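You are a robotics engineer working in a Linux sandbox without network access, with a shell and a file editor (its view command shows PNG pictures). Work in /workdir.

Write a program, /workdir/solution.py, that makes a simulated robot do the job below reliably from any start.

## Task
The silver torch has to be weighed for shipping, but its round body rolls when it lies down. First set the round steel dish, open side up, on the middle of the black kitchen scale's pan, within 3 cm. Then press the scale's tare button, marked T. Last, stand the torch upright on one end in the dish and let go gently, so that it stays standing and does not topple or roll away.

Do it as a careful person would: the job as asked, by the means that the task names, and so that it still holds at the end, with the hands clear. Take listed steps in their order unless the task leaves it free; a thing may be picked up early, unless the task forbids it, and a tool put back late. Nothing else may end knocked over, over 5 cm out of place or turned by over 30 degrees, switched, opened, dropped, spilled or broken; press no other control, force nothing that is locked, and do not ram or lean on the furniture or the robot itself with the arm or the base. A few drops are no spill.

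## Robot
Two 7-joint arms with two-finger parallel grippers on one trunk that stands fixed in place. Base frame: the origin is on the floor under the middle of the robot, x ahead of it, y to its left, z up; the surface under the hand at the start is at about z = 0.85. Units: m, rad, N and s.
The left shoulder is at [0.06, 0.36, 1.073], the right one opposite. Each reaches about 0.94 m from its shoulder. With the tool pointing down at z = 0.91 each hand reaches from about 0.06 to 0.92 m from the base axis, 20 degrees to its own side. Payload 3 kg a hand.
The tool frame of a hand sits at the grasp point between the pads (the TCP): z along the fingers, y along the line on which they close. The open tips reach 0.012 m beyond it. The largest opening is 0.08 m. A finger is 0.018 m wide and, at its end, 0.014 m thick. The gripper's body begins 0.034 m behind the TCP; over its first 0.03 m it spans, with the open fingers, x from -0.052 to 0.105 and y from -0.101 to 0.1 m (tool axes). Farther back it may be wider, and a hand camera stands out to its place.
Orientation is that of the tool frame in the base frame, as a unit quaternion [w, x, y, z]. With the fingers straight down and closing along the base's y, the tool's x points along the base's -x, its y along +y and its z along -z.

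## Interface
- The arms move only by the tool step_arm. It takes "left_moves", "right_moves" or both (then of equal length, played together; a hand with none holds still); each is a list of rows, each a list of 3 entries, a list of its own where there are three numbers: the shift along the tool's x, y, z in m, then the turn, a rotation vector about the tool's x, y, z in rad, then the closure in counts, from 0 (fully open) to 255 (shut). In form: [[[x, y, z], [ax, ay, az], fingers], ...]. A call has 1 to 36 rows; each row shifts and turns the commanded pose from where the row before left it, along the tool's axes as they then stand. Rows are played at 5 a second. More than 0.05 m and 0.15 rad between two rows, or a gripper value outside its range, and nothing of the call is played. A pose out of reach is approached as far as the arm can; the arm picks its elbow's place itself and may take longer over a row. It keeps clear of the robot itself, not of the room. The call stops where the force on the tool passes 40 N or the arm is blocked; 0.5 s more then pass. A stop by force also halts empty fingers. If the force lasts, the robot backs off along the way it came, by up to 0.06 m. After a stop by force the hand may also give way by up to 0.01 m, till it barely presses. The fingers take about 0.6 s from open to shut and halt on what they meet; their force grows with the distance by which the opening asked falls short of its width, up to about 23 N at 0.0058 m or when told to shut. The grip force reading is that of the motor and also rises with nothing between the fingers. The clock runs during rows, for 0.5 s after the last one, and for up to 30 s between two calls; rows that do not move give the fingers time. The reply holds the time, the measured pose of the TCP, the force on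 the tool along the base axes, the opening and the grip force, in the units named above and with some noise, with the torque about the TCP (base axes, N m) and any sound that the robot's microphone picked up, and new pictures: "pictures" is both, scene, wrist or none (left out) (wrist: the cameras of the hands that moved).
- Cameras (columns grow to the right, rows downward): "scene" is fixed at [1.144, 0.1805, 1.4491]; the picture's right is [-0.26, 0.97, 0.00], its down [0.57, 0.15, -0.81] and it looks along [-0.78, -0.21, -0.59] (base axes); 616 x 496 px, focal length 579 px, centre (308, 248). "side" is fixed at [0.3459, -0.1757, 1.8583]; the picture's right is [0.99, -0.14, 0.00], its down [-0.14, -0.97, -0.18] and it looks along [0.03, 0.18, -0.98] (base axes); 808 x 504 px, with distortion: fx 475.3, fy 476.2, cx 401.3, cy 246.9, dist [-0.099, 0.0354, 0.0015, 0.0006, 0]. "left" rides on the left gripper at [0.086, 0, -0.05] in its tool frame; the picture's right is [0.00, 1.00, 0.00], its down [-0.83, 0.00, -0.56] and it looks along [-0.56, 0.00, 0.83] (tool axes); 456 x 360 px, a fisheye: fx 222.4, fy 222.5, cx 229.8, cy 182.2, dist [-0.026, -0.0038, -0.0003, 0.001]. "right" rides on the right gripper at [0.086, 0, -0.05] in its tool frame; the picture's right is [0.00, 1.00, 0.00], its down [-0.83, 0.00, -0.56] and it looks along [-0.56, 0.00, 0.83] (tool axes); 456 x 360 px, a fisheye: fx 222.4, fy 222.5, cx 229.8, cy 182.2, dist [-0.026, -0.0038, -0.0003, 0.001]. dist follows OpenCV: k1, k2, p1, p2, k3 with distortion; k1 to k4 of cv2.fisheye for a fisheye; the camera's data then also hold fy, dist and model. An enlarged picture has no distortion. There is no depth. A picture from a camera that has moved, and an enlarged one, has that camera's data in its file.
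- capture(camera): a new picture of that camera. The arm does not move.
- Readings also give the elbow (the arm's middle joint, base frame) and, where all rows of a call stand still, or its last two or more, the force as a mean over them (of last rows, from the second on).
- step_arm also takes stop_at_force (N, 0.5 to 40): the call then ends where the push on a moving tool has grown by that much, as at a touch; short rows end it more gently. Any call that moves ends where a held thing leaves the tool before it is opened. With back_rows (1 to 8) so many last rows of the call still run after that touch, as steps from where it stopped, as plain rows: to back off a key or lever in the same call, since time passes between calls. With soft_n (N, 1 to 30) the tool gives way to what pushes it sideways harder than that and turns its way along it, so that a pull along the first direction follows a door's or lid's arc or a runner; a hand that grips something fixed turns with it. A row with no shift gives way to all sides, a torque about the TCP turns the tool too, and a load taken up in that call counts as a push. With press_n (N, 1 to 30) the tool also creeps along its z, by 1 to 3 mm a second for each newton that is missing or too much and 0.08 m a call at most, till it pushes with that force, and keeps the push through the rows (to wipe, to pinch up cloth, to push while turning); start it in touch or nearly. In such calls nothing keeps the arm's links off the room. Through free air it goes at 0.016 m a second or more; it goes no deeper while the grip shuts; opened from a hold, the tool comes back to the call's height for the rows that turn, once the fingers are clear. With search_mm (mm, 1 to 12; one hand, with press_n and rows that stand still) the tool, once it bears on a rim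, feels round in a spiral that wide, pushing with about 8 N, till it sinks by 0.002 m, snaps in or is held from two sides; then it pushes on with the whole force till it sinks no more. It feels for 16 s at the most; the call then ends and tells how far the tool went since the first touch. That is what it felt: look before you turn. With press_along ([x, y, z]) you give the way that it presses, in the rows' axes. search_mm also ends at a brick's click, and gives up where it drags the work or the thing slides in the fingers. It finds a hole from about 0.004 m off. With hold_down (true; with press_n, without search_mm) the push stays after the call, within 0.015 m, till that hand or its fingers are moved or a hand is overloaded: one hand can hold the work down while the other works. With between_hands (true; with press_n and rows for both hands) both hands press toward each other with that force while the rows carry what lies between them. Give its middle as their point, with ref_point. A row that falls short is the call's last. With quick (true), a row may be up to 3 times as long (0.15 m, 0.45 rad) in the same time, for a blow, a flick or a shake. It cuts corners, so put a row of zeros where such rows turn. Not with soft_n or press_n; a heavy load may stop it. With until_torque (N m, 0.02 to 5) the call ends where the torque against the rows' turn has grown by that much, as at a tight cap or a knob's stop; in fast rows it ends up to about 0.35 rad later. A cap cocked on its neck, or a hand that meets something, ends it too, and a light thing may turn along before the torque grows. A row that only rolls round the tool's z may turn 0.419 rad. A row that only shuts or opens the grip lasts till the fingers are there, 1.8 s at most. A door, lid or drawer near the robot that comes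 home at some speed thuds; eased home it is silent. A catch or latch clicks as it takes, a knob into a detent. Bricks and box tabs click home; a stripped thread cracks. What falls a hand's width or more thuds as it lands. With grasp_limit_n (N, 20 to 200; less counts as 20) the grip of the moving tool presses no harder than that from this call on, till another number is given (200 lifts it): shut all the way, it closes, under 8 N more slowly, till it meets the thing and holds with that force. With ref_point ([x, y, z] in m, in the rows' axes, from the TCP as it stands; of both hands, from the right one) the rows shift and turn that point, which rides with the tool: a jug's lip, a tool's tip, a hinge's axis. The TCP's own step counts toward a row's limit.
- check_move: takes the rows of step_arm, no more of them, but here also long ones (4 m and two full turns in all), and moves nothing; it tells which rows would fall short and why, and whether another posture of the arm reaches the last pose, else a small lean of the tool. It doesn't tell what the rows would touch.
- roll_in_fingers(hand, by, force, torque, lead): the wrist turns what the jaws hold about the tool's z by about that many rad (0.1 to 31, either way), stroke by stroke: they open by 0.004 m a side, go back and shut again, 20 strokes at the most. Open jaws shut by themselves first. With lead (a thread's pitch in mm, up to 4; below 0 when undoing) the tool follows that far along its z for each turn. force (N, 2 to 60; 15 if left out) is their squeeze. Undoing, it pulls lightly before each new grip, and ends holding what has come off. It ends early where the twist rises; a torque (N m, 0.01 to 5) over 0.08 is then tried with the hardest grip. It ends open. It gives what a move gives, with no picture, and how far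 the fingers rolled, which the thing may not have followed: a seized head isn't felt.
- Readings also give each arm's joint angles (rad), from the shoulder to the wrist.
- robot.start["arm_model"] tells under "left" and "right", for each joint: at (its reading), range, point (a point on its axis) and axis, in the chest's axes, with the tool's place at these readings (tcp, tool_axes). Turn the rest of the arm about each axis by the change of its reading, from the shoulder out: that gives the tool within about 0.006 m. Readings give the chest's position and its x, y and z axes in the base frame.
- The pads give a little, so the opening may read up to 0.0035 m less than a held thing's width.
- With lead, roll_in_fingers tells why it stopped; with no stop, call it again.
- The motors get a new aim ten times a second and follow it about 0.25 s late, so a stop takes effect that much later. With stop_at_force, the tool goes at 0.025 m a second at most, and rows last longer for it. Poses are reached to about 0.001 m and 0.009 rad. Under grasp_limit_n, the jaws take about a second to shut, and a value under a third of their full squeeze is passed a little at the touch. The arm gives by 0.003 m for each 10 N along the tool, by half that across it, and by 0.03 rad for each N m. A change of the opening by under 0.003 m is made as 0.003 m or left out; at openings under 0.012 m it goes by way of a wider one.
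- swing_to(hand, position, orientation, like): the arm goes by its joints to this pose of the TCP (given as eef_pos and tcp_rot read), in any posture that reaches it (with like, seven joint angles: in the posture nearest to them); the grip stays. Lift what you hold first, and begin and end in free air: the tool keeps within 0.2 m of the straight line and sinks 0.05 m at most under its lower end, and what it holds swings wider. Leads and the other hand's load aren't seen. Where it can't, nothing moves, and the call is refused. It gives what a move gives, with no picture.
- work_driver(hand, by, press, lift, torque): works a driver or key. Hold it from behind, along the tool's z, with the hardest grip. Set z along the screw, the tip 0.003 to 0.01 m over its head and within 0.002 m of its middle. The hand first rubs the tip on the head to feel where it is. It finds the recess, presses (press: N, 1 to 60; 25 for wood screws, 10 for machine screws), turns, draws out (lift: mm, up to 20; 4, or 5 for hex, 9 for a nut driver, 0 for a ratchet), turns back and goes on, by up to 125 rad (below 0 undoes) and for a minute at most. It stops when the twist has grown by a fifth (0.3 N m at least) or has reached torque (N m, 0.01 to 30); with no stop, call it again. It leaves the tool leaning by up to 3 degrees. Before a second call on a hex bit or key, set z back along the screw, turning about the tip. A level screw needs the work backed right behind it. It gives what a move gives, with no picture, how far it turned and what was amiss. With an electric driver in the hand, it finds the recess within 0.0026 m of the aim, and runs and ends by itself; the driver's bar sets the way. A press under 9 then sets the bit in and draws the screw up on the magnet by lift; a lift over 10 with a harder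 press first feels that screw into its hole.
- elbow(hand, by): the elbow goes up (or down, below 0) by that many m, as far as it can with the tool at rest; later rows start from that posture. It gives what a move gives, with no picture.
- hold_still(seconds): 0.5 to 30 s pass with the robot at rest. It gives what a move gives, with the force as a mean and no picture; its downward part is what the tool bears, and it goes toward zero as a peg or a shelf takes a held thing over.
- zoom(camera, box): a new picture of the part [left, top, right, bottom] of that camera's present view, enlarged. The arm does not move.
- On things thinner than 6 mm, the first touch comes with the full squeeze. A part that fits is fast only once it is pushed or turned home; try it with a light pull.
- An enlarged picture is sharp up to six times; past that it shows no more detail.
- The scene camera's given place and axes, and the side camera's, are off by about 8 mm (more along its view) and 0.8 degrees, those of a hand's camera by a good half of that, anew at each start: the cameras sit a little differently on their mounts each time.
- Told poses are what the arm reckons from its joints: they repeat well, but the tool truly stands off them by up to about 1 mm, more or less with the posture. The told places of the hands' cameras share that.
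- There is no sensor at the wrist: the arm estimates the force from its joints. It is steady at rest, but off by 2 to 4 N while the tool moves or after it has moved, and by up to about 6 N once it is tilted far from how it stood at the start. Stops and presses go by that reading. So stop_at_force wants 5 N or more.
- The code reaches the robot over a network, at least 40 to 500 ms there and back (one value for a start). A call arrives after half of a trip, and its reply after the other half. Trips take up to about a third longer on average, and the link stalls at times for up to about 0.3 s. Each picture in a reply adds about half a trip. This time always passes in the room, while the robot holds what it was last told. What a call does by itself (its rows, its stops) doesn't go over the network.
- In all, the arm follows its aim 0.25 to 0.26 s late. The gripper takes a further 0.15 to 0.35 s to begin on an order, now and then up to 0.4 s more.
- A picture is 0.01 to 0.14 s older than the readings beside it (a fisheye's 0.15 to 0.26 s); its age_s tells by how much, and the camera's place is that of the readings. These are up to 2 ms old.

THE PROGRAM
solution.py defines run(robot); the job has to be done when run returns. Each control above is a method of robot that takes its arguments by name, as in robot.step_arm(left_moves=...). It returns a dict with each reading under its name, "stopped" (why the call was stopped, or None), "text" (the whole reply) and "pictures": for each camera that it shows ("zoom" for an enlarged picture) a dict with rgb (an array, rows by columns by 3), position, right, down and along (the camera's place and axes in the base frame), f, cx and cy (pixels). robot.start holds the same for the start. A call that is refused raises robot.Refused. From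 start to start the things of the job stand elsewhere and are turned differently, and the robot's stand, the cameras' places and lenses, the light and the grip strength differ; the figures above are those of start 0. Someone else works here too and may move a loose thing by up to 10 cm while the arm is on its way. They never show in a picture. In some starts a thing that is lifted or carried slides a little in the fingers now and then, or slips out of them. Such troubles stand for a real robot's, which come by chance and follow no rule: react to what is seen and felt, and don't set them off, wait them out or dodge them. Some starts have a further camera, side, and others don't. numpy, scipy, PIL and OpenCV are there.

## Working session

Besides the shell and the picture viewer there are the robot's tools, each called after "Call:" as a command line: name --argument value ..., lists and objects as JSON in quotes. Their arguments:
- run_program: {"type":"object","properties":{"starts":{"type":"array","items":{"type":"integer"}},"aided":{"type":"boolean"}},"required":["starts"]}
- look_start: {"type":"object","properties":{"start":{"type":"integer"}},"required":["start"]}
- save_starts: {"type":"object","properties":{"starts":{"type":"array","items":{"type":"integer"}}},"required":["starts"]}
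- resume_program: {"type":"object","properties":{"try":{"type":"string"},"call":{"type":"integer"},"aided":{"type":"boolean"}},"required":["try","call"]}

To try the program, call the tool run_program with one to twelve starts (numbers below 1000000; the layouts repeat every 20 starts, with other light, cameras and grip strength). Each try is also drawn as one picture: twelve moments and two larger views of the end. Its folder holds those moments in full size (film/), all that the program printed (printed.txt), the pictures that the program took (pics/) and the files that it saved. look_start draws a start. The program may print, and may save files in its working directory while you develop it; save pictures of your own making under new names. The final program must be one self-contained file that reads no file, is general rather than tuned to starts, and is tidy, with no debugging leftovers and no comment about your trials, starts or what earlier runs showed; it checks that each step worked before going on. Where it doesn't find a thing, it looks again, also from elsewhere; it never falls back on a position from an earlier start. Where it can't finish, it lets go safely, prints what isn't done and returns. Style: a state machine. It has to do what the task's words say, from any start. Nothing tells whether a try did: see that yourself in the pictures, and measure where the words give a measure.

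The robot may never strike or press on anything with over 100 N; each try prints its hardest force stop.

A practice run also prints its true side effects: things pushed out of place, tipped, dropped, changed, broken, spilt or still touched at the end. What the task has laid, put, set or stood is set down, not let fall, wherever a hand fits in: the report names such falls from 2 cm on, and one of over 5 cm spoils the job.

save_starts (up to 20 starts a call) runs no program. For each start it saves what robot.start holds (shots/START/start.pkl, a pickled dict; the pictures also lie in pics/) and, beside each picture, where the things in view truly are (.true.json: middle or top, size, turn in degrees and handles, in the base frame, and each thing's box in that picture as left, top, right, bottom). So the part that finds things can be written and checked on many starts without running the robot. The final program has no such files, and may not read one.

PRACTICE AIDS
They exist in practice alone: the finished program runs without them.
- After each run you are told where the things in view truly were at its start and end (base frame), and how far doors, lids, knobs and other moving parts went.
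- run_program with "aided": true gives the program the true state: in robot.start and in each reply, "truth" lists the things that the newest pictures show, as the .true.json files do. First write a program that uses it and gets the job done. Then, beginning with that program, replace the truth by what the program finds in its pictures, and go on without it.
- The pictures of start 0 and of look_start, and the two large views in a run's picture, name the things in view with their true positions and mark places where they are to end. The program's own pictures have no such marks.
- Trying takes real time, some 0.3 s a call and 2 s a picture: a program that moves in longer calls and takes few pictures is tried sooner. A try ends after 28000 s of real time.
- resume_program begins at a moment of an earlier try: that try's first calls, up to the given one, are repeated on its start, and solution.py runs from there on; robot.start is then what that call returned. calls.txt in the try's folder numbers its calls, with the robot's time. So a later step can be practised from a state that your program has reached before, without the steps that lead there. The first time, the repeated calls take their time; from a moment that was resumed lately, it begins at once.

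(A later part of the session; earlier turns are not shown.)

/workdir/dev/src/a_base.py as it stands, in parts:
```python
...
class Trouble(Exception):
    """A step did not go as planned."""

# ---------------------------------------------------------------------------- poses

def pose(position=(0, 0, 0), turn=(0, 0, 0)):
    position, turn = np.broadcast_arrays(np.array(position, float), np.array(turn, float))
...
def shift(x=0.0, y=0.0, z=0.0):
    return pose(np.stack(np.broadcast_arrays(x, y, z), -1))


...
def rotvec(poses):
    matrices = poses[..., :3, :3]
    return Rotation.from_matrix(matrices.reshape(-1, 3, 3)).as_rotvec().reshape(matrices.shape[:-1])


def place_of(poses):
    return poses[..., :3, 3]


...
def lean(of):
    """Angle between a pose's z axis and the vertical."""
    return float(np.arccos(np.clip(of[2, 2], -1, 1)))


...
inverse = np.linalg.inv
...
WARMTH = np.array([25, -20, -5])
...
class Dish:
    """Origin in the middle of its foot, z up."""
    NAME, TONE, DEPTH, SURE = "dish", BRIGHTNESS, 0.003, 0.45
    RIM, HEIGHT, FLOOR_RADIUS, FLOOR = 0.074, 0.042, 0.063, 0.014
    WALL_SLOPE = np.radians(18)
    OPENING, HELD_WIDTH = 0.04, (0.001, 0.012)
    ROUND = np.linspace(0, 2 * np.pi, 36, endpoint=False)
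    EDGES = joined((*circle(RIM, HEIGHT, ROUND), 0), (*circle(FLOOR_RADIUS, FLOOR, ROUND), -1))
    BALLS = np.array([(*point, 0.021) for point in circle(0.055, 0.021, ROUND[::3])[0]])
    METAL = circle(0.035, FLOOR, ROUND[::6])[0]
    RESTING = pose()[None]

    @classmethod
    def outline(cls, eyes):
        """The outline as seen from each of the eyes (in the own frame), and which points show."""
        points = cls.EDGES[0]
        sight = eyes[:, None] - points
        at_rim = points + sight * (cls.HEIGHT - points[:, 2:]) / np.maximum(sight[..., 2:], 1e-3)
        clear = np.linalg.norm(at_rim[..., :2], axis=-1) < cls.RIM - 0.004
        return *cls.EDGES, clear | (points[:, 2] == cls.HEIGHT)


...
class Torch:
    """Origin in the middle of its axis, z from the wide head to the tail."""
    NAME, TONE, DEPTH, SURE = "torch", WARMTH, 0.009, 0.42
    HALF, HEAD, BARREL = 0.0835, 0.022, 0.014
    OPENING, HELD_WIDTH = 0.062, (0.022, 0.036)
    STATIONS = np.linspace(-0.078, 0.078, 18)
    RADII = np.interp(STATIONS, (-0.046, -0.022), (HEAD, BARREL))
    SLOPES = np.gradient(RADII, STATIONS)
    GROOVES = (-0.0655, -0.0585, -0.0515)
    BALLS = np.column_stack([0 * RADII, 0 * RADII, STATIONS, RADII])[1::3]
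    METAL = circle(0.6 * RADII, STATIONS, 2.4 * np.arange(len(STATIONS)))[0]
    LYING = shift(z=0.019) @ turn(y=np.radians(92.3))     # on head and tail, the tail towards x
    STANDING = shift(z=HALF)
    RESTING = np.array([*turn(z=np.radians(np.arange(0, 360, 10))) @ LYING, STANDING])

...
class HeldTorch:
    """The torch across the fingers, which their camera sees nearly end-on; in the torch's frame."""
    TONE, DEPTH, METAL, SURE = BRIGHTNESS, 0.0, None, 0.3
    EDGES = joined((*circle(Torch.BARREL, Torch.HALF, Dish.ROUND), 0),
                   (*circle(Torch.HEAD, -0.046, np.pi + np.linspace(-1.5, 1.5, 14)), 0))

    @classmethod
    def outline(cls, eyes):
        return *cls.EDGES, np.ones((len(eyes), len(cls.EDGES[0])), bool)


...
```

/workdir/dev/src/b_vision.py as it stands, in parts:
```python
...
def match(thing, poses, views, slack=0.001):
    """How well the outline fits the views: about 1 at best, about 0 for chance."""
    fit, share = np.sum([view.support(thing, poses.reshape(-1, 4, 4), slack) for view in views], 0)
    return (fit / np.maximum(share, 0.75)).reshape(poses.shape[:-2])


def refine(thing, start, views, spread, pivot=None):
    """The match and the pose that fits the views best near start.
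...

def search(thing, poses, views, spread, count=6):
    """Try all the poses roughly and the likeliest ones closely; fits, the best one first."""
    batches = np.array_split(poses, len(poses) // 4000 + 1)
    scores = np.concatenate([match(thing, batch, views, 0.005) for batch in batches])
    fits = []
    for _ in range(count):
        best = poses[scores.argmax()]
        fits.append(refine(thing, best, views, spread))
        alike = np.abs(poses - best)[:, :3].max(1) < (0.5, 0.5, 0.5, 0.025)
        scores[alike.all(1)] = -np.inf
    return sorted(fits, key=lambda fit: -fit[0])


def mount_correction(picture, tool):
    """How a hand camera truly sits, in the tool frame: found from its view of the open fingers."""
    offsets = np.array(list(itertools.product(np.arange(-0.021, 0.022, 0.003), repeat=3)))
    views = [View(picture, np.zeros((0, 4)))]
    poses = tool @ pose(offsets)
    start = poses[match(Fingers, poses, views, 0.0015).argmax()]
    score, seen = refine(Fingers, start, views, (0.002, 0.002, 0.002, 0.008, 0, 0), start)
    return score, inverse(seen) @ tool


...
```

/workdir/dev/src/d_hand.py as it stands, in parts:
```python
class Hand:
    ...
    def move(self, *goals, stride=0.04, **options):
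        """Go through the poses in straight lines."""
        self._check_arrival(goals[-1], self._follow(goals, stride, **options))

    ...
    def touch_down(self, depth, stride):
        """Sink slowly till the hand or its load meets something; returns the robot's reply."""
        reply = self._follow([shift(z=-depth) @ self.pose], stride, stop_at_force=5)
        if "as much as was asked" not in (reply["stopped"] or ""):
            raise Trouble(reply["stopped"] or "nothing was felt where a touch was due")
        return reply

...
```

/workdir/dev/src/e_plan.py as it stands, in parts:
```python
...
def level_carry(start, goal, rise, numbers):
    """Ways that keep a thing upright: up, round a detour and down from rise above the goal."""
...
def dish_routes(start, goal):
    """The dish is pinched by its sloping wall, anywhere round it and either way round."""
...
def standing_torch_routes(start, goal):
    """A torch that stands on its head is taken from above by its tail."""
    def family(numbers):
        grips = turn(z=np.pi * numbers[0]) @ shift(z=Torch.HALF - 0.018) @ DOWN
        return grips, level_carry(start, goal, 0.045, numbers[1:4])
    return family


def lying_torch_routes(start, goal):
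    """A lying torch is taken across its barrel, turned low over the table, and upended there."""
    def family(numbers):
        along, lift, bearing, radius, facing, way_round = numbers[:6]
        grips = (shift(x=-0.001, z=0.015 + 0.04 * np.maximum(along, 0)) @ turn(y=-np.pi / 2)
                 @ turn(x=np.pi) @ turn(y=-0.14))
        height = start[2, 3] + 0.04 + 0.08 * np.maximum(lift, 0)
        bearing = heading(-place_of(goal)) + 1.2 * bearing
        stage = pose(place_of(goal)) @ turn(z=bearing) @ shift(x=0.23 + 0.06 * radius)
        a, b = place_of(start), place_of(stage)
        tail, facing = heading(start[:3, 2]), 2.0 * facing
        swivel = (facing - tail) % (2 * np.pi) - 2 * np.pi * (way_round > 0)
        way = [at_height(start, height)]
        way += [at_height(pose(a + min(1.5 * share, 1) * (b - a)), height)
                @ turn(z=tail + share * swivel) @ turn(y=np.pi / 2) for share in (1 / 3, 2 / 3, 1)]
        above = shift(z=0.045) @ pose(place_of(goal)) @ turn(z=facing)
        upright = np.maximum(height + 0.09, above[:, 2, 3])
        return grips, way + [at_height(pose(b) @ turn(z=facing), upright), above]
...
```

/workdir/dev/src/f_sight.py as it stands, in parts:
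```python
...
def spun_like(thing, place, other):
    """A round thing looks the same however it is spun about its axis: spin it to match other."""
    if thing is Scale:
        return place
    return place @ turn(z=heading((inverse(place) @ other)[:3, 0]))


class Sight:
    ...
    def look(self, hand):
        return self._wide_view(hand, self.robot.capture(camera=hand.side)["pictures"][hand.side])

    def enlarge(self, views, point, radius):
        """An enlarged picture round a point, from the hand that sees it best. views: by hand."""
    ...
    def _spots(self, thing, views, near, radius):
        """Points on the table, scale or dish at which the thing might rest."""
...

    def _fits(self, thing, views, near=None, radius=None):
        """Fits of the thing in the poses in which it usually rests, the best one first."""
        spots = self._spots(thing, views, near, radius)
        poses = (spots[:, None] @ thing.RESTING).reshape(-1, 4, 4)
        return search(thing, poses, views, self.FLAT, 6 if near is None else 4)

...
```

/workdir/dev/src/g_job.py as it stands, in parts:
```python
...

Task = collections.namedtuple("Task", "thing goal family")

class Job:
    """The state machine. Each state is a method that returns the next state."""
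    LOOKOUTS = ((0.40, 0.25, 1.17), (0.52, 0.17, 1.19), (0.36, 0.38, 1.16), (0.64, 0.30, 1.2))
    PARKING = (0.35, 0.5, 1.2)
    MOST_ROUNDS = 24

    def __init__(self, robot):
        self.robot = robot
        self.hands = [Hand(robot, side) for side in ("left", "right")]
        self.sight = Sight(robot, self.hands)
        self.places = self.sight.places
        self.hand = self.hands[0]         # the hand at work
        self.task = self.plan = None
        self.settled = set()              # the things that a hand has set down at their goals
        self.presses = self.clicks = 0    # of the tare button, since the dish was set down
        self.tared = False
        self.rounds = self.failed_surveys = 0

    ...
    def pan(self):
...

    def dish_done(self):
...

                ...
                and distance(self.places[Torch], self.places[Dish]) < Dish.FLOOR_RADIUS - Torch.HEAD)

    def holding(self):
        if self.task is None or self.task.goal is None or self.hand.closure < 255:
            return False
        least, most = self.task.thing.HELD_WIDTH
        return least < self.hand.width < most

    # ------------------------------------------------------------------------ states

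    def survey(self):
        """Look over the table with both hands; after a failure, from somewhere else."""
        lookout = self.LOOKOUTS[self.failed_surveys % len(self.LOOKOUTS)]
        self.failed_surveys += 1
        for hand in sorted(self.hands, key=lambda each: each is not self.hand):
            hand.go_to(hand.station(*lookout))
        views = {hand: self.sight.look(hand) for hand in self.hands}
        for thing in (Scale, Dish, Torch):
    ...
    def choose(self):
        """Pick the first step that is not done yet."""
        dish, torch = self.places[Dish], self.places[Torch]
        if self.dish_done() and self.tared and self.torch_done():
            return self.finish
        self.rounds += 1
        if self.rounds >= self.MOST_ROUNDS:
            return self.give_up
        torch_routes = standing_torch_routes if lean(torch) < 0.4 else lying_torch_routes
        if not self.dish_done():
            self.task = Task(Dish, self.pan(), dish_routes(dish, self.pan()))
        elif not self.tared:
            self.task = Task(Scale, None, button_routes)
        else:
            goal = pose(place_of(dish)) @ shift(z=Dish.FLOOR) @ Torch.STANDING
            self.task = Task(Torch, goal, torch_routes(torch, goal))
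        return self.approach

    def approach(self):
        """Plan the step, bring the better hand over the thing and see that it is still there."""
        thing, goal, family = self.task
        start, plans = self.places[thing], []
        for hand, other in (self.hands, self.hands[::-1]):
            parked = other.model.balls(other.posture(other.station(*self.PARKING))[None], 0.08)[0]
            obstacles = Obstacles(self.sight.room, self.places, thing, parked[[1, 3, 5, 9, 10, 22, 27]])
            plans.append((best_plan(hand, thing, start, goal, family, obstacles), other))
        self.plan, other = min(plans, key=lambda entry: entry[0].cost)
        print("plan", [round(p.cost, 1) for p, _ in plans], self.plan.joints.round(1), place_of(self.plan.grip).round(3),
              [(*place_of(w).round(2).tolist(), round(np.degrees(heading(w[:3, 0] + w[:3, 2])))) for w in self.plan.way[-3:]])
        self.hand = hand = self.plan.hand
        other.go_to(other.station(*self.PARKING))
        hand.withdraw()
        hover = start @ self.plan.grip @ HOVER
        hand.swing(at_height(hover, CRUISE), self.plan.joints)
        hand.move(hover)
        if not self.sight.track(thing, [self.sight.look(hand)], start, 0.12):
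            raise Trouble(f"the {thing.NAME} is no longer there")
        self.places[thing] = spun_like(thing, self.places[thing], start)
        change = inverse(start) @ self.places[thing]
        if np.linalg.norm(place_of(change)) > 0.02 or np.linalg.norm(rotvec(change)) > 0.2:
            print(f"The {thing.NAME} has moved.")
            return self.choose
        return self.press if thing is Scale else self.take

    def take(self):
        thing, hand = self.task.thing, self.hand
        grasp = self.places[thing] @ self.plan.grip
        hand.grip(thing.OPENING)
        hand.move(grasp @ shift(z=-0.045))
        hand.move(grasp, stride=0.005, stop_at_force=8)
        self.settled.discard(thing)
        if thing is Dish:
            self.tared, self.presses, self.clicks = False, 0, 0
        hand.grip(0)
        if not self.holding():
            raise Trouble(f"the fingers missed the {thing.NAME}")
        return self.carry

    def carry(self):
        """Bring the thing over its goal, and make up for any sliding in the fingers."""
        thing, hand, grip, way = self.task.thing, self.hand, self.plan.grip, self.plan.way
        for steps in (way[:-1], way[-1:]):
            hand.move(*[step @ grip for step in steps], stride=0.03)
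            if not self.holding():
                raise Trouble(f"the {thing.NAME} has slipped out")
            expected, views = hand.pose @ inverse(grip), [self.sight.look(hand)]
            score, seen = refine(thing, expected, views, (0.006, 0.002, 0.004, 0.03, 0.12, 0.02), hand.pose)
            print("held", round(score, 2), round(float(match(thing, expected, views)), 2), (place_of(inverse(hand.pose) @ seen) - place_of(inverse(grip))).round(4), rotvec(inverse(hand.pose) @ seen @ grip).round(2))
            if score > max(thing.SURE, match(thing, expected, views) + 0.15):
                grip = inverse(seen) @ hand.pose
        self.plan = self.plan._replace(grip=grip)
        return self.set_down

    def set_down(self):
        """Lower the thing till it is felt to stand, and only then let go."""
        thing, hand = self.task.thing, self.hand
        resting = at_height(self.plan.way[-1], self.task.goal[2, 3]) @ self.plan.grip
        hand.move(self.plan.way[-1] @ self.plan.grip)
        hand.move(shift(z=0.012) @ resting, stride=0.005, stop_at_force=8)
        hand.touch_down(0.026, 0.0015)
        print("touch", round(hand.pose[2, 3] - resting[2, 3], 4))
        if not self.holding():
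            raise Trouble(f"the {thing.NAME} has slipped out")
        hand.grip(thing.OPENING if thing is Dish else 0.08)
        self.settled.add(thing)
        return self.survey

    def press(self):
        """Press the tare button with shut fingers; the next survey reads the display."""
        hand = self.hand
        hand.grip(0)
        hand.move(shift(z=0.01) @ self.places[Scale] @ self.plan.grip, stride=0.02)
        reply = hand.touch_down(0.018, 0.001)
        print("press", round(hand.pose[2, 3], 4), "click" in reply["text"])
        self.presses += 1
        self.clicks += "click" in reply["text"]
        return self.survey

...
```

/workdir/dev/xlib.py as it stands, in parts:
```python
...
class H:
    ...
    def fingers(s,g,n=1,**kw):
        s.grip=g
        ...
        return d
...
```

View /tmp/x.png

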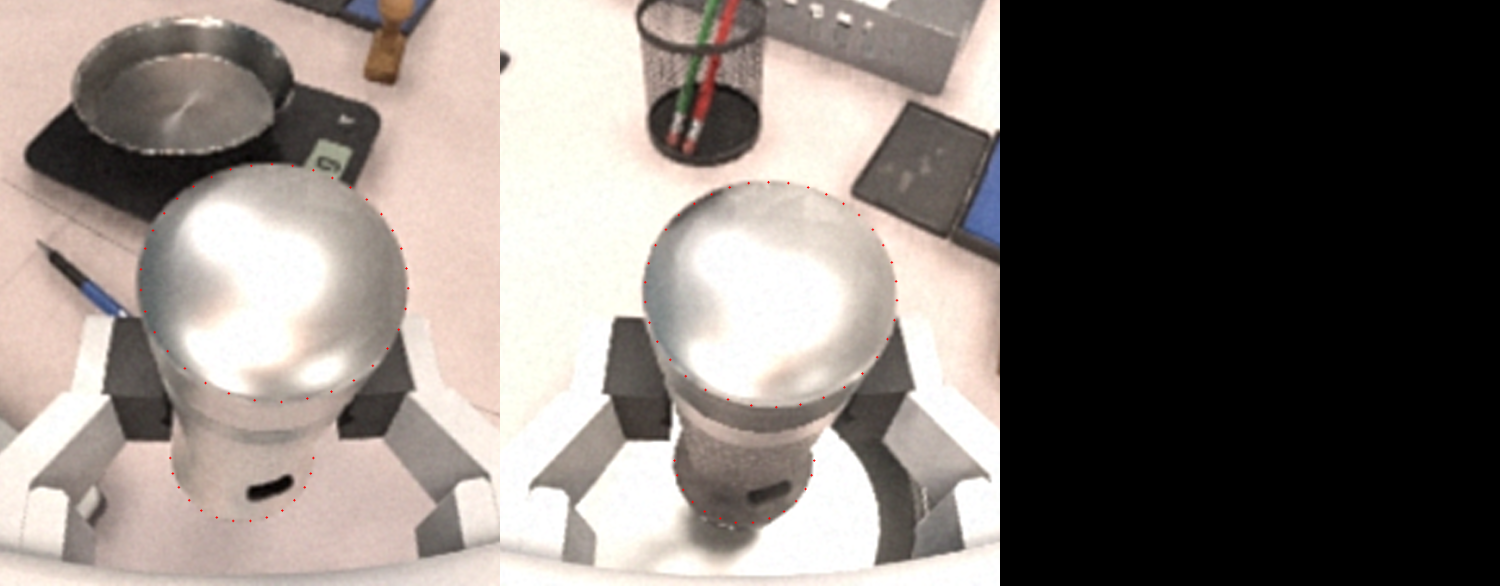

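```bash
cd /workdir/dev; cat > /tmp/sub.py <<'E'
def sub(f,a,b):
    f='/workdir/dev/src/'+f
    s=open(f).read(); assert a in s,(f,a); open(f,'w').write(s.replace(a,b,1))
def cut(f,a,z,b):
    "replace from a up to (not including) z"
    f='/workdir/dev/src/'+f
    s=open(f).read(); i=s.index(a); j=s.index(z,i) if z else len(s); open(f,'w').write(s[:i]+b+s[j:])
A='a_base.py'; B='b_vision.py'; C='c_arm.py'; D='d_hand.py'; P='e_plan.py'; F='f_sight.py'; G='g_job.py'
E
PYTHONPATH=/tmp python - <<'E'
from sub import *
cut(B,'def search(','def mount_correction','''def search(thing, poses, views, spread, count, apart):
    """Try all the poses roughly and the likeliest ones closely; fits, the best one first.

    Of poses that differ by less than apart (in their axes, in their places), only one is tried.
    """
    batches = np.array_split(poses, len(poses) // 4000 + 1)
    scores = np.concatenate([match(thing, batch, views, 0.005) for batch in batches])
    fits = []
    for _ in range(count):
        best = poses[scores.argmax()]
        fits.append(refine(thing, best, views, spread))
        alike = np.abs(poses - best)[:, :3].max(1) < np.repeat(apart, (3, 1))
        scores[alike.all(1)] = -np.inf
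    return sorted(fits, key=lambda fit: -fit[0])


''')
cut(F,'    def _fits(','\n\n# -------' if False else None,'''    def _resting(self, thing, views, near=None, radius=None):
        return (self._spots(thing, views, near, radius)[:, None] @ thing.RESTING).reshape(-1, 4, 4)

    def _best_fit(self, thing, views, near, radius):
        """The best match and pose of the thing round a pose, also tilted or propped up."""
        poses = self._resting(thing, views, near, radius)
        score, place = search(thing, poses, views, self.FLAT, 4, (0.5, 0.025))[0]
        if thing is not Scale:
            loose = refine(thing, place, views, self.FREE)
            if loose[0] > score + 0.1:
                score, place = loose
        print("fit", thing.NAME, round(score, 2), np.round(place_of(place), 3), round(lean(place), 2))
        return score, place

    def _accept(self, thing, score, place):
        if score < thing.SURE:
            raise Trouble(f"the {thing.NAME} was not found")
        self.places[thing] = place

    def _candidates(self, thing, views):
        """Where the thing was last, and then the likeliest places on the whole table."""
        if thing in self.places:
            yield self.places[thing]
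        for _, place in search(thing, self._resting(thing, views), views, self.FLAT, 6, (3, 0.06))[:4]:
            yield place

    def find(self, thing, views):
        """Search the table, and judge each candidate in an enlarged picture. views: by hand."""
        fits = []
        for place in self._candidates(thing, list(views.values())):
            enlarged = self.enlarge(views, place_of(place), 0.14)
            fits.append(self._best_fit(thing, [enlarged], place, 0.06))
            if fits[-1][0] > thing.SURE + 0.12:
                break
        self._accept(thing, *max(fits, key=lambda fit: fit[0]))

    def track(self, thing, hand):
        """See from close by where exactly the thing is now."""
        before = self.places[thing]
        score, place = self._best_fit(thing, [self.look(hand)], before, 0.12)
        self._accept(thing, score, spun_like(thing, place, before))

    def grip_on(self, shape, hand, grip):
        """The hand's grip on what it holds, which may have slid or swung in the fingers."""
        expected, views = hand.pose @ inverse(grip), [self.look(hand)]
        score, seen = refine(shape, expected, views, shape.PLAY, hand.pose)
        print("held", round(score, 2), round(float(match(shape, expected, views)), 2), place_of(inverse(hand.pose) @ seen).round(4), rotvec(inverse(hand.pose) @ seen @ grip).round(2))
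        if score > max(shape.SURE, match(shape, expected, views) + 0.1):
            return inverse(seen) @ hand.pose
        return grip
''')
sub(A,'''    OPENING, HELD_WIDTH = 0.04, (0.001, 0.012)
''','''    OPENING, HELD_WIDTH = 0.04, (0.001, 0.012)
    PLAY = (0.006, 0.002, 0.004, 0.03, 0.12, 0.02)    # in the fingers, along and about the tool's axes
''')
sub(A,'''    OPENING, HELD_WIDTH = 0.062, (0.022, 0.036)
''','''    OPENING, HELD_WIDTH = 0.062, (0.022, 0.036)
    PLAY = (0.002, 0.001, 0.005, 0.01, 0.04, 0)
''')
sub(A,'''BRIGHTNESS, 0.0, None, 0.3
''','''BRIGHTNESS, 0.0, None, 0.4
    PLAY = (0.012, 0.001, 0.002, 0, 0.1, 0.01)
''')
sub(A,'"torch", WARMTH, 0.009, 0.42','"torch", WARMTH, 0.009, 0.38')
sub(P,"z=0.015 + 0.04 * np.maximum(along, 0)","z=0.015 + 0.015 * np.maximum(along, 0)")
sub(P,"above = shift(z=0.045)","above = shift(z=0.05)")
sub(P,"level_carry(start, goal, 0.045,","level_carry(start, goal, 0.05,")
sub(G,'"thing goal family"','"thing goal family held"')
sub(G,'''        torch_routes = standing_torch_routes if lean(torch) < 0.4 else lying_torch_routes
        if not self.dish_done():
            self.task = Task(Dish, self.pan(), dish_routes(dish, self.pan()))
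        elif not self.tared:
            self.task = Task(Scale, None, button_routes)
        else:
            goal = pose(place_of(dish)) @ shift(z=Dish.FLOOR) @ Torch.STANDING
            self.task = Task(Torch, goal, torch_routes(torch, goal))
''','''        in_dish = pose(place_of(dish)) @ shift(z=Dish.FLOOR) @ Torch.STANDING
        if not self.dish_done():
            self.task = Task(Dish, self.pan(), dish_routes(dish, self.pan()), Dish)
        elif not self.tared:
            self.task = Task(Scale, None, button_routes, None)
        elif lean(torch) < 0.4:
            self.task = Task(Torch, in_dish, standing_torch_routes(torch, in_dish), Torch)
        else:
            self.task = Task(Torch, in_dish, lying_torch_routes(torch, in_dish), HeldTorch)
''')
sub(G,"thing, goal, family = self.task","thing, goal, family, _ = self.task")
sub(G,'''        if not self.sight.track(thing, [self.sight.look(hand)], start, 0.12):
            raise Trouble(f"the {thing.NAME} is no longer there")
        self.places[thing] = spun_like(thing, self.places[thing], start)
''','''        self.sight.track(thing, hand)
''')
cut(G,'    def carry(self)','    def press(self)','''    def carry(self):
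        """Lift the thing and bring it, the right way up, near its goal."""
        self.hand.move(*[step @ self.plan.grip for step in self.plan.way[:-1]], stride=0.03)
        self.check_grip()
        return self.align

    def align(self):
        """Hold the thing upright over its goal, making up for any sliding in the fingers."""
        for _ in range(3):
            above = self.plan.way[-1]
            self.hand.move(above @ self.plan.grip, stride=0.02)
            error = inverse(above) @ self.check_grip()
            if np.linalg.norm(place_of(error)) < 0.005 and lean(error) < 0.04:
                break
        return self.set_down

    def set_down(self):
        """Lower the thing till it is felt, and seen, to stand on what is to bear it."""
        goal = self.task.goal
        self.hand.touch_down(self.plan.way[-1][2, 3] - goal[2, 3] + 0.014, 0.0015)
        place = self.check_grip()
        print("touch", round(place[2, 3] - goal[2, 3], 4), round(lean(place), 3))
        if abs(place[2, 3] - goal[2, 3]) < 0.008 and lean(place) < 0.08:
            return self.release
        self.landings += 1
        if self.landings > 2:
            raise Trouble(f"the {self.task.thing.NAME} does not come to stand")
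        self.hand.move(shift(z=0.03) @ self.hand.pose, stride=0.01)
        return self.align

    def release(self):
        thing = self.task.thing
        self.hand.grip(thing.OPENING)
        self.settled.add(thing)
        return self.survey

''')
sub(G,'''    # ------------------------------------------------------------------------ states
''','''    def check_grip(self):
        """See that the thing is still held, and how; returns its pose."""
        thing = self.task.thing
        if not self.holding():
            raise Trouble(f"the {thing.NAME} has slipped out")
        grip = self.sight.grip_on(self.task.held, self.hand, self.plan.grip)
        self.plan = self.plan._replace(grip=grip)
        self.places[thing] = self.hand.pose @ inverse(grip)
        return self.places[thing]

    # ------------------------------------------------------------------------ states
''')
sub(G,"self.rounds = self.failed_surveys = 0","self.rounds = self.failed_surveys = self.landings = 0")
sub(G,"        self.settled.discard(thing)\n","        self.settled.discard(thing)\n        self.landings = 0\n")
sub(G,"MOST_ROUNDS = 24","MOST_ROUNDS = 12")
E
cat > recorder.py <<'E'


# ---- development only: records every call, and keeps the printed detail in a file
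import pickle as _pickle, builtins as _b
_lines = []
def print(*a):
    _lines.append('[%d] ' % (len(REC.log) - 1) + ' '.join(str(x) for x in a))
    if str(a[0])[:1].isupper(): _b.print(*a)
class _Rec:
    def __init__(s, robot):
        s._r = robot; s.start = robot.start; s.Refused = robot.Refused; s.log = [('start', {}, robot.start)]
    def __getattr__(s, name):
        f = getattr(s._r, name)
        def g(**kw):
            try: d = f(**kw)
            except s.Refused as e:
                s.log.append((name, kw, {'refused': str(e)})); raise
            s.log.append((name, kw, d)); return d
        return g
_run = run
def run(robot):
    global REC
    REC = _Rec(robot)
    try: _run(REC)
    finally:
        open('detail.txt', 'w').write('\n'.join(_lines) + '\n')
        for n, kw, d in REC.log:
            for p in (d.get('pictures') or {}).values():
                if 'rgb' in p: p['png'] = cv2.imencode('.png', np.ascontiguousarray(p.pop('rgb')))[1]
        _pickle.dump(REC.log, open('log.pkl', 'wb'))
E
./build.sh rec; python -c "import sol"
```

```text
(no output)
```

Call:
run_program --starts '[40,42,43,46]' --aided true

```text
start 40: the program ran to its end; ended at 268 s after 173 calls; force stops 0; side effects: none; picture: runs/009_start40/film.png
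truly, at the start (base frame, m): steel parts dish middle [0.385, 0.198, 0.871], turned 73.0 degrees; kitchen scale pan top [0.678, 0.181, 0.868], turned -87.0 degrees; kitchen scale tare button middle [0.577, 0.121, 0.869], slid to -0.0 (shut 0.0, open 0.002); torch middle [0.412, -0.292, 0.872], turned 64.0 degrees; parts dish top [0.385, 0.198, 0.864], turned 73.0 degrees; rubber stamp middle [0.58, 0.01, 0.889], turned -82.0 degrees; ink pad middle [0.64, -0.09, 0.858], turned -94.0 degrees; pen middle [0.64, 0.32, 0.855], turned -10.0 degrees; index card middle [0.58, -0.27, 0.851], turned -85.0 degrees; lid middle [0.59, -0.41, 1.06], turned -70.0 degrees; pencil middle [0.823, -0.067, 0.927], turned -90.0 degrees; pencil middle [0.837, -0.067, 0.927], turned -90.0 degrees; kitchen scale middle [0.66, 0.18, 0.859], turned -87.0 degrees; pen pot middle [0.83, -0.05, 0.899], turned -90.0 degrees; grey laptop right key middle [0.675, 0.473, 0.873], slid to -0.0 (shut 0.0, open 0.002); water bottle middle [0.59, -0.41, 0.956], turned -70.0 degrees
truly, at the end (base frame, m): steel parts dish middle [0.68, 0.181, 0.889], turned 77.0 degrees; kitchen scale pan top [0.678, 0.181, 0.868], turned -87.0 degrees; kitchen scale tare button middle [0.577, 0.121, 0.869], slid to -0.0 (shut 0.0, open 0.002); torch middle [0.671, 0.182, 0.964], turned 14.0 degrees; parts dish top [0.68, 0.181, 0.882], turned 77.0 degrees; lid middle [0.59, -0.41, 1.06], turned -70.0 degrees; water bottle middle [0.59, -0.41, 0.956], turned -70.0 degrees; demo flyer middle [0.435, 0.57, 0.85], its own corners [[0.35, 0.473, 0.85], [0.498, 0.458, 0.85], [0.52, 0.667, 0.85], [0.372, 0.682, 0.85]], 100% lying open; index card middle [0.58, -0.27, 0.851], turned -85.0 degrees; pen middle [0.64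, 0.32, 0.855], turned -10.0 degrees; grey laptop right key middle [0.675, 0.473, 0.873], slid to -0.0 (shut 0.0, open 0.002); grey laptop end key middle [0.692, 0.473, 0.873], slid to -0.0 (shut 0.0, open 0.002)
truly, parts that move: kitchen scale tare button slides from 0 (shut) to 2 (open) mm: -0 at the start, -0 to 1.3 on the way, -0 at the end; grey laptop right key slides from 0 (shut) to 2 (open) mm: -0 at the start, -0 to -0 on the way, -0 at the end; right cupboard left door turns from 0 (shut) to 100 (open) degrees: 0 at the start, 0 to 0 on the way, 0 at the end; grey laptop end key slides from 0 (shut) to 2 (open) mm: -0 at the start, -0 to -0 on the way, -0 at the end; grey laptop pgdn key slides from 0 (shut) to 2 (open) mm: -0 at the start, -0 to -0 on the way, -0 at the end; grey laptop shift key slides from 0 (shut) to 2 (open) mm: -0 at the start, -0 to -0 on the way, -0 at the end; grey laptop pgup key slides from 0 (shut) to 2 (open) mm: -0 at the start, -0 to -0 on the way, -0 at the end; grey laptop home key slides from 0 (shut) to 2 (open) mm: -0 at the start, -0 to -0 on the way, -0 at the end
Setback in carry: stopped in row 5 (right hand): the held thing left the tool; the commanded pose is now the measured one
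Setback in carry: stopped in row 14 (right hand): the held thing left the tool; the commanded pose is now the measured one
Setback in carry: stopped in row 4 (right hand): the held thing left the tool; the commanded pose is now the measured one
Setback in survey: the torch was not found
Setback in survey: the torch was not found
Setback in survey: the torch was not found
Not done:

start 42: the program ran to its end; ended at 296 s after 160 calls; force stops 0; side effects: none; picture: runs/009_start42/film.png
truly, at the start (base frame, m): steel parts dish middle [0.442, 0.217, 0.871], turned 60.0 degrees; kitchen scale pan top [0.728, 0.131, 0.868], turned -87.0 degrees; kitchen scale tare button middle [0.627, 0.07, 0.869], slid to -0.0 (shut 0.0, open 0.002); torch middle [0.461, -0.023, 0.872], turned 176.0 degrees; parts dish top [0.442, 0.217, 0.864], turned 60.0 degrees; demo flyer middle [0.485, 0.52, 0.85], its own corners [[0.401, 0.423, 0.85], [0.548, 0.408, 0.85], [0.57, 0.617, 0.85], [0.423, 0.632, 0.85]], 100% lying open; grey laptop right key middle [0.725, 0.423, 0.873], slid to -0.0 (shut 0.0, open 0.002); grey laptop down key middle [0.725, 0.441, 0.873], slid to -0.0 (shut 0.0, open 0.002); rubber stamp middle [0.63, -0.04, 0.889], turned -82.0 degrees; grey laptop up key middle [0.724, 0.459, 0.873], slid to -0.0 (shut 0.0, open 0.002); pen middle [0.69, 0.27, 0.855], turned -10.0 degrees; grey laptop left key middle [0.724, 0.476, 0.873], slid to -0.0 (shut 0.0, open 0.002); grey laptop end key middle [0.743, 0.423, 0.873], slid to -0.0 (shut 0.0, open 0.002); grey laptop ctrl key middle [0.724, 0.494, 0.873], slid to -0.0 (shut 0.0, open 0.002); grey laptop shift key middle [0.742, 0.457, 0.873], slid to -0.0 (shut 0.0, open 0.002);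 ink pad middle [0.69, -0.14, 0.858], turned -94.0 degrees
truly, at the end (base frame, m): steel parts dish middle [0.729, 0.13, 0.889], turned 16.0 degrees; kitchen scale pan top [0.728, 0.131, 0.868], turned -87.0 degrees; kitchen scale tare button middle [0.627, 0.07, 0.869], slid to -0.0 (shut 0.0, open 0.002); torch middle [0.719, 0.128, 0.964], turned -19.0 degrees; parts dish top [0.729, 0.13, 0.882], turned 16.0 degrees; lid middle [0.64, -0.46, 1.06], turned -70.0 degrees; rubber stamp middle [0.63, -0.04, 0.889], turned -82.0 degrees; ink pad middle [0.69, -0.14, 0.858], turned -94.0 degrees; demo flyer middle [0.485, 0.52, 0.85], its own corners [[0.401, 0.423, 0.85], [0.548, 0.408, 0.85], [0.57, 0.617, 0.85], [0.423, 0.632, 0.85]], 100% lying open; index card middle [0.63, -0.32, 0.851], turned -85.0 degrees; water bottle middle [0.64, -0.46, 0.956], turned -70.0 degrees; pencil middle [0.873, -0.117, 0.927], turned -90.0 degrees
truly, parts that move: kitchen scale tare button slides from 0 (shut) to 2 (open) mm: -0 at the start, -0 to 1.1 on the way, -0 at the end; grey laptop right key slides from 0 (shut) to 2 (open) mm: -0 at the start, -0 to -0 on the way, -0 at the end; grey laptop down key slides from 0 (shut) to 2 (open) mm: -0 at the start, -0 to -0 on the way, -0 at the end; grey laptop up key slides from 0 (shut) to 2 (open) mm: -0 at the start, -0 to -0 on the way, -0 at the end; grey laptop left key slides from 0 (shut) to 2 (open) mm: -0 at the start, -0 to -0 on the way, -0 at the end; grey laptop end key slides from 0 (shut) to 2 (open) mm: -0 at the start, -0 to -0 on the way, -0 at the end; grey laptop ctrl key slides from 0 (shut) to 2 (open) mm: -0 at the start, -0 to -0 on the way, -0 at the end; grey laptop shift key slides from 0 (shut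) to 2 (open) mm: -0 at the start, -0 to -0 on the way, -0 at the end
Setback in take: the fingers missed the torch
Setback in carry: stopped in row 18 (right hand): the held thing left the tool; the commanded pose is now the measured one
Setback in survey: the torch was not found
Setback in approach: it found no way there; nothing moved
Setback in approach: it found no way there; nothing moved
Not done: torch standing in the dish

start 43: the program ran to its end; ended at 385 s after 174 calls; force stops 0; side effects: none; picture: runs/009_start43/film.png
truly, at the start (base frame, m): steel parts dish middle [0.4, 0.069, 0.871], turned -140.0 degrees; kitchen scale pan top [0.678, 0.131, 0.868], turned -87.0 degrees; kitchen scale tare button middle [0.577, 0.07, 0.869], slid to -0.0 (shut 0.0, open 0.002); torch middle [0.445, -0.109, 0.872], turned 173.0 degrees; parts dish top [0.4, 0.069, 0.864], turned -140.0 degrees; pencil middle [0.823, -0.117, 0.927], turned -90.0 degrees; ink pad middle [0.64, -0.14, 0.858], turned -94.0 degrees; pencil middle [0.837, -0.117, 0.927], turned -90.0 degrees; pen middle [0.64, 0.27, 0.855], turned -10.0 degrees; rubber stamp middle [0.58, -0.04, 0.889], turned -82.0 degrees; pen pot middle [0.83, -0.1, 0.899], turned -90.0 degrees; kitchen scale middle [0.66, 0.13, 0.859], turned -87.0 degrees; index card middle [0.58, -0.32, 0.851], turned -85.0 degrees; grey laptop right key middle [0.675, 0.423, 0.873], slid to -0.0 (shut 0.0, open 0.002); grey laptop down key middle [0.675, 0.441, 0.873], slid to -0.0 (shut 0.0, open 0.002); grey laptop end key middle [0.693, 0.423, 0.873], slid to -0.0 (shut 0.0, open 0.002)
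truly, at the end (base frame, m): steel parts dish middle [0.678, 0.132, 0.889], turned -162.0 degrees; kitchen scale pan top [0.678, 0.131, 0.868], turned -87.0 degrees; kitchen scale tare button middle [0.577, 0.07, 0.869], slid to -0.0 (shut 0.0, open 0.002); torch middle [0.675, 0.128, 0.964], turned -30.0 degrees; parts dish top [0.678, 0.132, 0.882], turned -162.0 degrees; lid middle [0.59, -0.46, 1.06], turned -70.0 degrees; water bottle middle [0.59, -0.46, 0.956], turned -70.0 degrees; grey laptop right key middle [0.675, 0.423, 0.873], slid to -0.0 (shut 0.0, open 0.002); pen middle [0.64, 0.27, 0.855], turned -10.0 degrees; grey laptop down key middle [0.675, 0.441, 0.873], slid to -0.0 (shut 0.0, open 0.002); grey laptop end key middle [0.693, 0.423, 0.873], slid to -0.0 (shut 0.0, open 0.002); grey laptop up key middle [0.674, 0.459, 0.873], slid to -0.0 (shut 0.0, open 0.002); grey laptop pgdn key middle [0.71, 0.423, 0.873], slid to -0.0 (shut 0.0, open 0.002); grey laptop shift key middle [0.692, 0.457, 0.873], slid to -0.0 (shut 0.0, open 0.002); grey laptop left key middle [0.674, 0.476, 0.873], slid to -0.0 (shut 0.0, open 0.002); grey laptop pgup key middle [0.728, 0.423, 0.873], slid to -0.0 (shut 0.0, open 0.002)
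truly, parts that move: kitchen scale tare button slides from 0 (shut) to 2 (open) mm: -0 at the start, -0 to 1.5 on the way, -0 at the end; grey laptop right key slides from 0 (shut) to 2 (open) mm: -0 at the start, -0 to -0 on the way, -0 at the end; grey laptop down key slides from 0 (shut) to 2 (open) mm: -0 at the start, -0 to -0 on the way, -0 at the end; grey laptop end key slides from 0 (shut) to 2 (open) mm: -0 at the start, -0 to -0 on the way, -0 at the end; grey laptop shift key slides from 0 (shut) to 2 (open) mm: -0 at the start, -0 to -0 on the way, -0 at the end; grey laptop enter key slides from 0 (shut) to 2 (open) mm: -0 at the start, -0 to -0 on the way, -0 at the end; grey laptop backslash key slides from 0 (shut) to 2 (open) mm: -0 at the start, -0 to -0 on the way, -0 at the end; grey laptop backspace key slides from 0 (shut) to 2 (open) mm: -0 at the start, -0 to -0 on the way, -0 at the end
Setback in take: stopped in row 9 (left hand): the force on the tool changed by as much as was asked; the commanded pose now lies on the row's line, as far along as the tool got
Setback in survey: the torch was not found
Setback in survey: the torch was not found
Setback in survey: the torch was not found
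Setback in approach: the torch was not found
The torch has moved.
Not done: torch standing in the dish

start 46: the program ran to its end; ended at 299 s after 159 calls; force stops 0; side effects: none; picture: runs/009_start46/film.png
truly, at the start (base frame, m): steel parts dish middle [0.434, 0.144, 0.871], turned -105.0 degrees; kitchen scale pan top [0.728, 0.131, 0.868], turned -87.0 degrees; kitchen scale tare button middle [0.627, 0.07, 0.869], slid to -0.0 (shut 0.0, open 0.002); torch middle [0.48, -0.302, 0.872], turned 135.0 degrees; parts dish top [0.434, 0.144, 0.864], turned -105.0 degrees; lid middle [0.64, -0.46, 1.06], turned -70.0 degrees; pen middle [0.69, 0.27, 0.855], turned -10.0 degrees; water bottle middle [0.64, -0.46, 0.956], turned -70.0 degrees; demo flyer middle [0.485, 0.52, 0.85], its own corners [[0.401, 0.423, 0.85], [0.548, 0.408, 0.85], [0.57, 0.617, 0.85], [0.423, 0.632, 0.85]], 100% lying open; index card middle [0.63, -0.32, 0.851], turned -85.0 degrees; ink pad middle [0.69, -0.14, 0.858], turned -94.0 degrees; rubber stamp middle [0.63, -0.04, 0.889], turned -82.0 degrees; kitchen scale middle [0.71, 0.13, 0.859], turned -87.0 degrees; grey laptop down key middle [0.725, 0.441, 0.873], slid to -0.0 (shut 0.0, open 0.002); grey laptop left key middle [0.724, 0.476, 0.873], slid to -0.0 (shut 0.0, open 0.002); grey laptop shift key middle [0.742, 0.457, 0.873], slid to -0.0 (shut 0.0, open 0.002)
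truly, at the end (base frame, m): steel parts dish middle [0.724, 0.13, 0.889], turned -129.0 degrees; kitchen scale pan top [0.728, 0.131, 0.868], turned -87.0 degrees; kitchen scale tare button middle [0.627, 0.07, 0.869], slid to -0.0 (shut 0.0, open 0.002); torch middle [0.715, 0.128, 0.964], turned 5.0 degrees; parts dish top [0.724, 0.13, 0.882], turned -129.0 degrees; lid middle [0.64, -0.46, 1.06], turned -70.0 degrees; demo flyer middle [0.485, 0.52, 0.85], its own corners [[0.401, 0.423, 0.85], [0.548, 0.408, 0.85], [0.57, 0.617, 0.85], [0.423, 0.632, 0.85]], 100% lying open; water bottle middle [0.64, -0.46, 0.956], turned -70.0 degrees
truly, parts that move: kitchen scale tare button slides from 0 (shut) to 2 (open) mm: -0 at the start, -0 to 1.4 on the way, -0 at the end; grey laptop down key slides from 0 (shut) to 2 (open) mm: -0 at the start, -0 to -0 on the way, -0 at the end; grey laptop left key slides from 0 (shut) to 2 (open) mm: -0 at the start, -0 to -0 on the way, -0 at the end; grey laptop shift key slides from 0 (shut) to 2 (open) mm: -0 at the start, -0 to -0 on the way, -0 at the end; right cupboard left door turns from 0 (shut) to 100 (open) degrees: 0 at the start, 0 to 0 on the way, 0 at the end; grey laptop backslash key slides from 0 (shut) to 2 (open) mm: -0 at the start, -0 to -0 on the way, -0 at the end; grey laptop enter key slides from 0 (shut) to 2 (open) mm: -0 at the start, -0 to -0 on the way, -0 at the end; grey laptop backspace key slides from 0 (shut) to 2 (open) mm: -0 at the start, -0 to -0 on the way, -0 at the end
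Setback in survey: the torch was not found
Setback in survey: the torch was not found
Setback in survey: the dish was not found
Setback in approach: the torch was not found
Setback in approach: the torch was not found
Setback in approach: the torch was not found
Not done: torch standing in the dish
```

```bash
cd /workdir; for s in 40 42; do echo == $s; grep -v "^\[[0-9]*\] -- \|fit scale\|fit dish" runs/009_start$s/detail.txt | sed 's/np.float64//g' | cut -c1-170; done
```

```text
== 40
[8] fit torch 0.59 [ 0.41  -0.292  0.869] 1.61
[9] glyphs 2
[9] plan [(89.1), (88.9)] [ 0.7 -0.2  0.2  2.2  0.2  0.9  1. ] [ 0.01  -0.065  0.031] [(0.52, 0.08, 0.97, -39), (0.68, 0.18, 0.97, -57), (0.68, 0.18, 0.89, -57)]
[18] Setback in carry: stopped in row 5 (right hand): the held thing left the tool; the commanded pose is now the measured one
[29] fit torch 0.66 [ 0.412 -0.291  0.859] 1.45
[30] glyphs 2
[30] plan [(48.9), (49.2)] [ 0.2 -0.4 -0.   2.3  0.2  1.5 -0.6] [0.039 0.053 0.031] [(0.53, 0.12, 0.95, -3), (0.68, 0.18, 0.95, 2), (0.68, 0.18, 0.89, 2)]
[40] held 0.71 0.36 [ 0.0042 -0.0549  0.0515] [-0.03 -0.03 -0.03]
[42] held 0.74 0.67 [ 0.0048 -0.0531  0.0504] [0.   0.02 0.06]
[44] held 0.73 0.64 [ 0.0039 -0.0537  0.0512] [0.01 0.02 0.04]
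[44] touch 0.001 0.003
[55] fit torch 0.64 [ 0.41  -0.291  0.869] 1.61
[56] glyphs 4
[56] plan [(34.7), (16.2)] [ 0.8  0.5 -0.   1.1  0.   1.5  0.3] [-0.104 -0.056  0.033] []
[63] press 0.8814 True
[73] fit torch 0.56 [ 0.409 -0.291  0.869] 1.61
[74] glyphs 2
[74] plan [(166.1), (26.9)] [-0.6 -0.9  0.4  2.6  0.5  1.4 -1.5] [-0.001  0.     0.015] [(0.49, 0.17, 0.91, 24), (0.49, 0.17, 1.02, 24), (0.68, 0.18, 1.02, 24)]
[78] fit torch 0.53 [ 0.411 -0.291  0.869] 1.61
[83] Setback in carry: stopped in row 14 (right hand): the held thing left the tool; the commanded pose is now the measured one
[94] fit torch 0.17 [ 0.478 -0.297  0.869] 1.61
[95] fit torch 0.54 [ 0.454 -0.037  0.869] 1.61
[96] glyphs 2
[96] plan [(21.1), (19.4)] [ 0.5 -0.2  0.1  2.1  0.2  1.2 -1.5] [-0.001  0.     0.015] [(0.45, 0.26, 0.92, -25), (0.45, 0.26, 1.02, -25), (0.68, 0.18, 1.02, -25)]
[100] fit torch 0.55 [ 0.456 -0.042  0.869] 1.61
[105] Setback in carry: stopped in row 4 (right hand): the held thing left the tool; the commanded pose is now the measured one
[116] fit torch 0.56 [ 0.455 -0.045  0.869] 1.61
[117] glyphs 2
[117] plan [(138.4), (30.7)] [ 0.4 -0.2  0.1  2.1  0.2  1.2 -1.5] [-0.001  0.     0.024] [(0.43, 0.13, 0.99, 7), (0.43, 0.13, 1.08, 7), (0.68, 0.18, 1.02, 7)]
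[121] fit torch 0.54 [ 0.457 -0.048  0.869] 1.61
[127] held 0.91 0.67 [-0.0225 -0.0003  0.0031] [-0.    0.02 -0.01]
[129] held 0.93 0.92 [-0.0226 -0.0007  0.0022] [ 0.   -0.01  0.01]
[132] held 0.91 0.88 [-0.0223  0.0001  0.0019] [ 0.   -0.01 -0.  ]
[132] touch -0.0015 0.011
[143] fit torch 0.3 [0.657 0.182 0.901] 1.61
[144] fit torch 0.32 [0.655 0.182 0.901] 1.61
[145] fit torch 0.28 [0.761 0.207 0.869] 1.61
[146] fit torch 0.25 [0.813 0.126 0.934] 0.0
[147] fit torch 0.3 [0.669 0.439 0.869] 1.61
[147] Setback in survey: the torch was not found
[154] fit torch 0.33 [0.668 0.16  0.901] 1.61
[155] fit torch 0.36 [ 0.763 -0.188  0.869] 1.61
[156] fit torch 0.27 [0.655 0.442 0.869] 1.61
[157] fit torch 0.3 [0.666 0.164 0.901] 1.61
[158] fit torch 0.31 [ 0.811 -0.19   0.869] 1.61
[158] Setback in survey: the torch was not found
[169] fit torch 0.19 [0.663 0.23  0.901] 1.61
[170] fit torch 0.31 [ 0.621 -0.293  0.869] 1.61
[171] fit torch 0.3 [0.477 0.559 0.869] 1.61
[172] fit torch 0.27 [0.656 0.434 0.869] 1.61
[173] fit torch 0.25 [0.23  0.479 0.869] 1.61
[173] Setback in survey: the torch was not found
[173] Not done: 
== 42
[8] fit torch 0.66 [ 0.459 -0.022  0.867] 1.67
[9] glyphs 2
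[9] plan [(48.9), (48.8)] [0.6 0.2 0.2 1.7 0.3 1.2 0.3] [-0.005 -0.066  0.031] [(0.58, 0.16, 0.94, 9), (0.72, 0.13, 0.94, -8), (0.72, 0.13, 0.89, -8)]
[19] held 0.64 0.23 [0.003  0.0534 0.0506] [ 0.03  0.07 -0.07]
[21] held 0.67 0.37 [0.0042 0.0529 0.0517] [ 0.01  0.02 -0.03]
[23] held 0.63 0.51 [0.0029 0.0535 0.0509] [-0.01 -0.01  0.01]
[23] touch 0.0018 0.001
[34] fit torch 0.63 [ 0.46  -0.021  0.866] 1.66
[35] glyphs 4
[35] plan [(15.9), (16.2)] [ 0.3  0.2  0.2  1.6 -0.   1.3 -1.9] [-0.104 -0.056  0.033] []
[42] press 0.8817 True
[52] fit torch 0.65 [ 0.459 -0.02   0.865] 1.66
[53] glyphs 2
[53] plan [(30.9), (39.3)] [-0.   0.3  0.8  1.5 -0.1  1.6 -2.4] [-0.001  0.     0.015] [(0.55, 0.1, 0.98, 21), (0.55, 0.1, 1.07, 21), (0.72, 0.13, 1.02, 21)]
[57] fit torch 0.55 [ 0.46  -0.023  0.869] 1.61
[61] Setback in take: the fingers missed the torch
[72] fit torch 0.54 [0.501 0.037 0.869] 1.61
[73] glyphs 2
[73] plan [(21.0), (19.4)] [ 0.6  0.3  0.1  1.5  0.1  1.5 -2.4] [-0.001  0.     0.015] [(0.48, 0.16, 0.92, -33), (0.48, 0.16, 1.02, -33), (0.72, 0.13, 1.02, -33)]
[77] fit torch 0.65 [0.505 0.039 0.869] 1.61
[82] Setback in carry: stopped in row 18 (right hand): the held thing left the tool; the commanded pose is now the measured one
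[93] fit torch 0.24 [0.516 0.056 0.869] 1.61
[94] fit torch 0.72 [0.521 0.136 0.869] 1.61
[95] glyphs 2
[95] plan [(21.9), (20.1)] [ 0.4  0.5  0.5  1.2 -0.   1.5 -1.8] [-0.001  0.     0.015] [(0.52, 0.18, 0.92, -28), (0.52, 0.18, 1.02, -28), (0.72, 0.13, 1.02, -28)]
[99] fit torch 0.57 [0.526 0.138 0.869] 1.61
[105] held 0.92 0.38 [-0.0163 -0.0014  0.0004] [-0.    0.01 -0.  ]
[107] held 0.94 0.87 [-0.016  -0.0017  0.0014] [-0. -0. -0.]
[109] held 0.93 0.9 [-0.016  -0.0012  0.0003] [ 0.   -0.01  0.  ]
[109] touch 0.0006 0.003
[124] fit torch 0.31 [0.703 0.173 0.901] 1.61
[125] fit torch 0.24 [ 0.68  -0.052  0.869] 1.61
[126] fit torch 0.32 [ 0.73  -0.243  0.934] 0.0
[127] fit torch 0.28 [0.526 0.506 0.869] 1.61
[128] fit torch 0.33 [0.42  0.505 0.869] 1.61
[128] Setback in survey: the torch was not found
[136] fit torch 0.32 [0.702 0.16  0.901] 1.61
[137] fit torch 0.39 [ 0.812 -0.244  0.869] 1.61
[138] fit torch 0.29 [0.636 0.624 0.869] 1.61
[139] fit torch 0.28 [0.703 0.382 0.869] 1.61
[140] fit torch 0.32 [0.534 0.503 0.869] 1.61
[141] glyphs 4
[141] plan [(3359.0), (482.3)] [ 0.1  0.7  0.1  1.  -0.   1.6 -2.9] [-0.001  0.     0.015] [(0.44, 0.14, 0.94, -6), (0.44, 0.14, 1.03, -6), (0.72, 0.13, 1.02, -6)]
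[143] Setback in approach: it found no way there; nothing moved
[153] fit torch 0.39 [ 0.813 -0.244  0.869] 1.61
[154] fit torch 0.27 [0.703 0.382 0.869] 1.61
[155] fit torch 0.39 [ 0.812 -0.244  0.869] 1.61
[156] fit torch 0.33 [0.533 0.503 0.869] 1.61
[157] fit torch 0.28 [ 0.738 -0.566  0.869] 1.61
[158] glyphs 4
[158] plan [(3341.7), (480.6)] [ 0.1  1.   0.   0.3  0.   2.  -2.9] [-0.001  0.     0.015] [(0.5, 0.2, 0.93, -22), (0.5, 0.2, 1.02, -22), (0.72, 0.13, 1.02, -22)]
[160] Setback in approach: it found no way there; nothing moved
[160] Not done: torch standing in the dish
```

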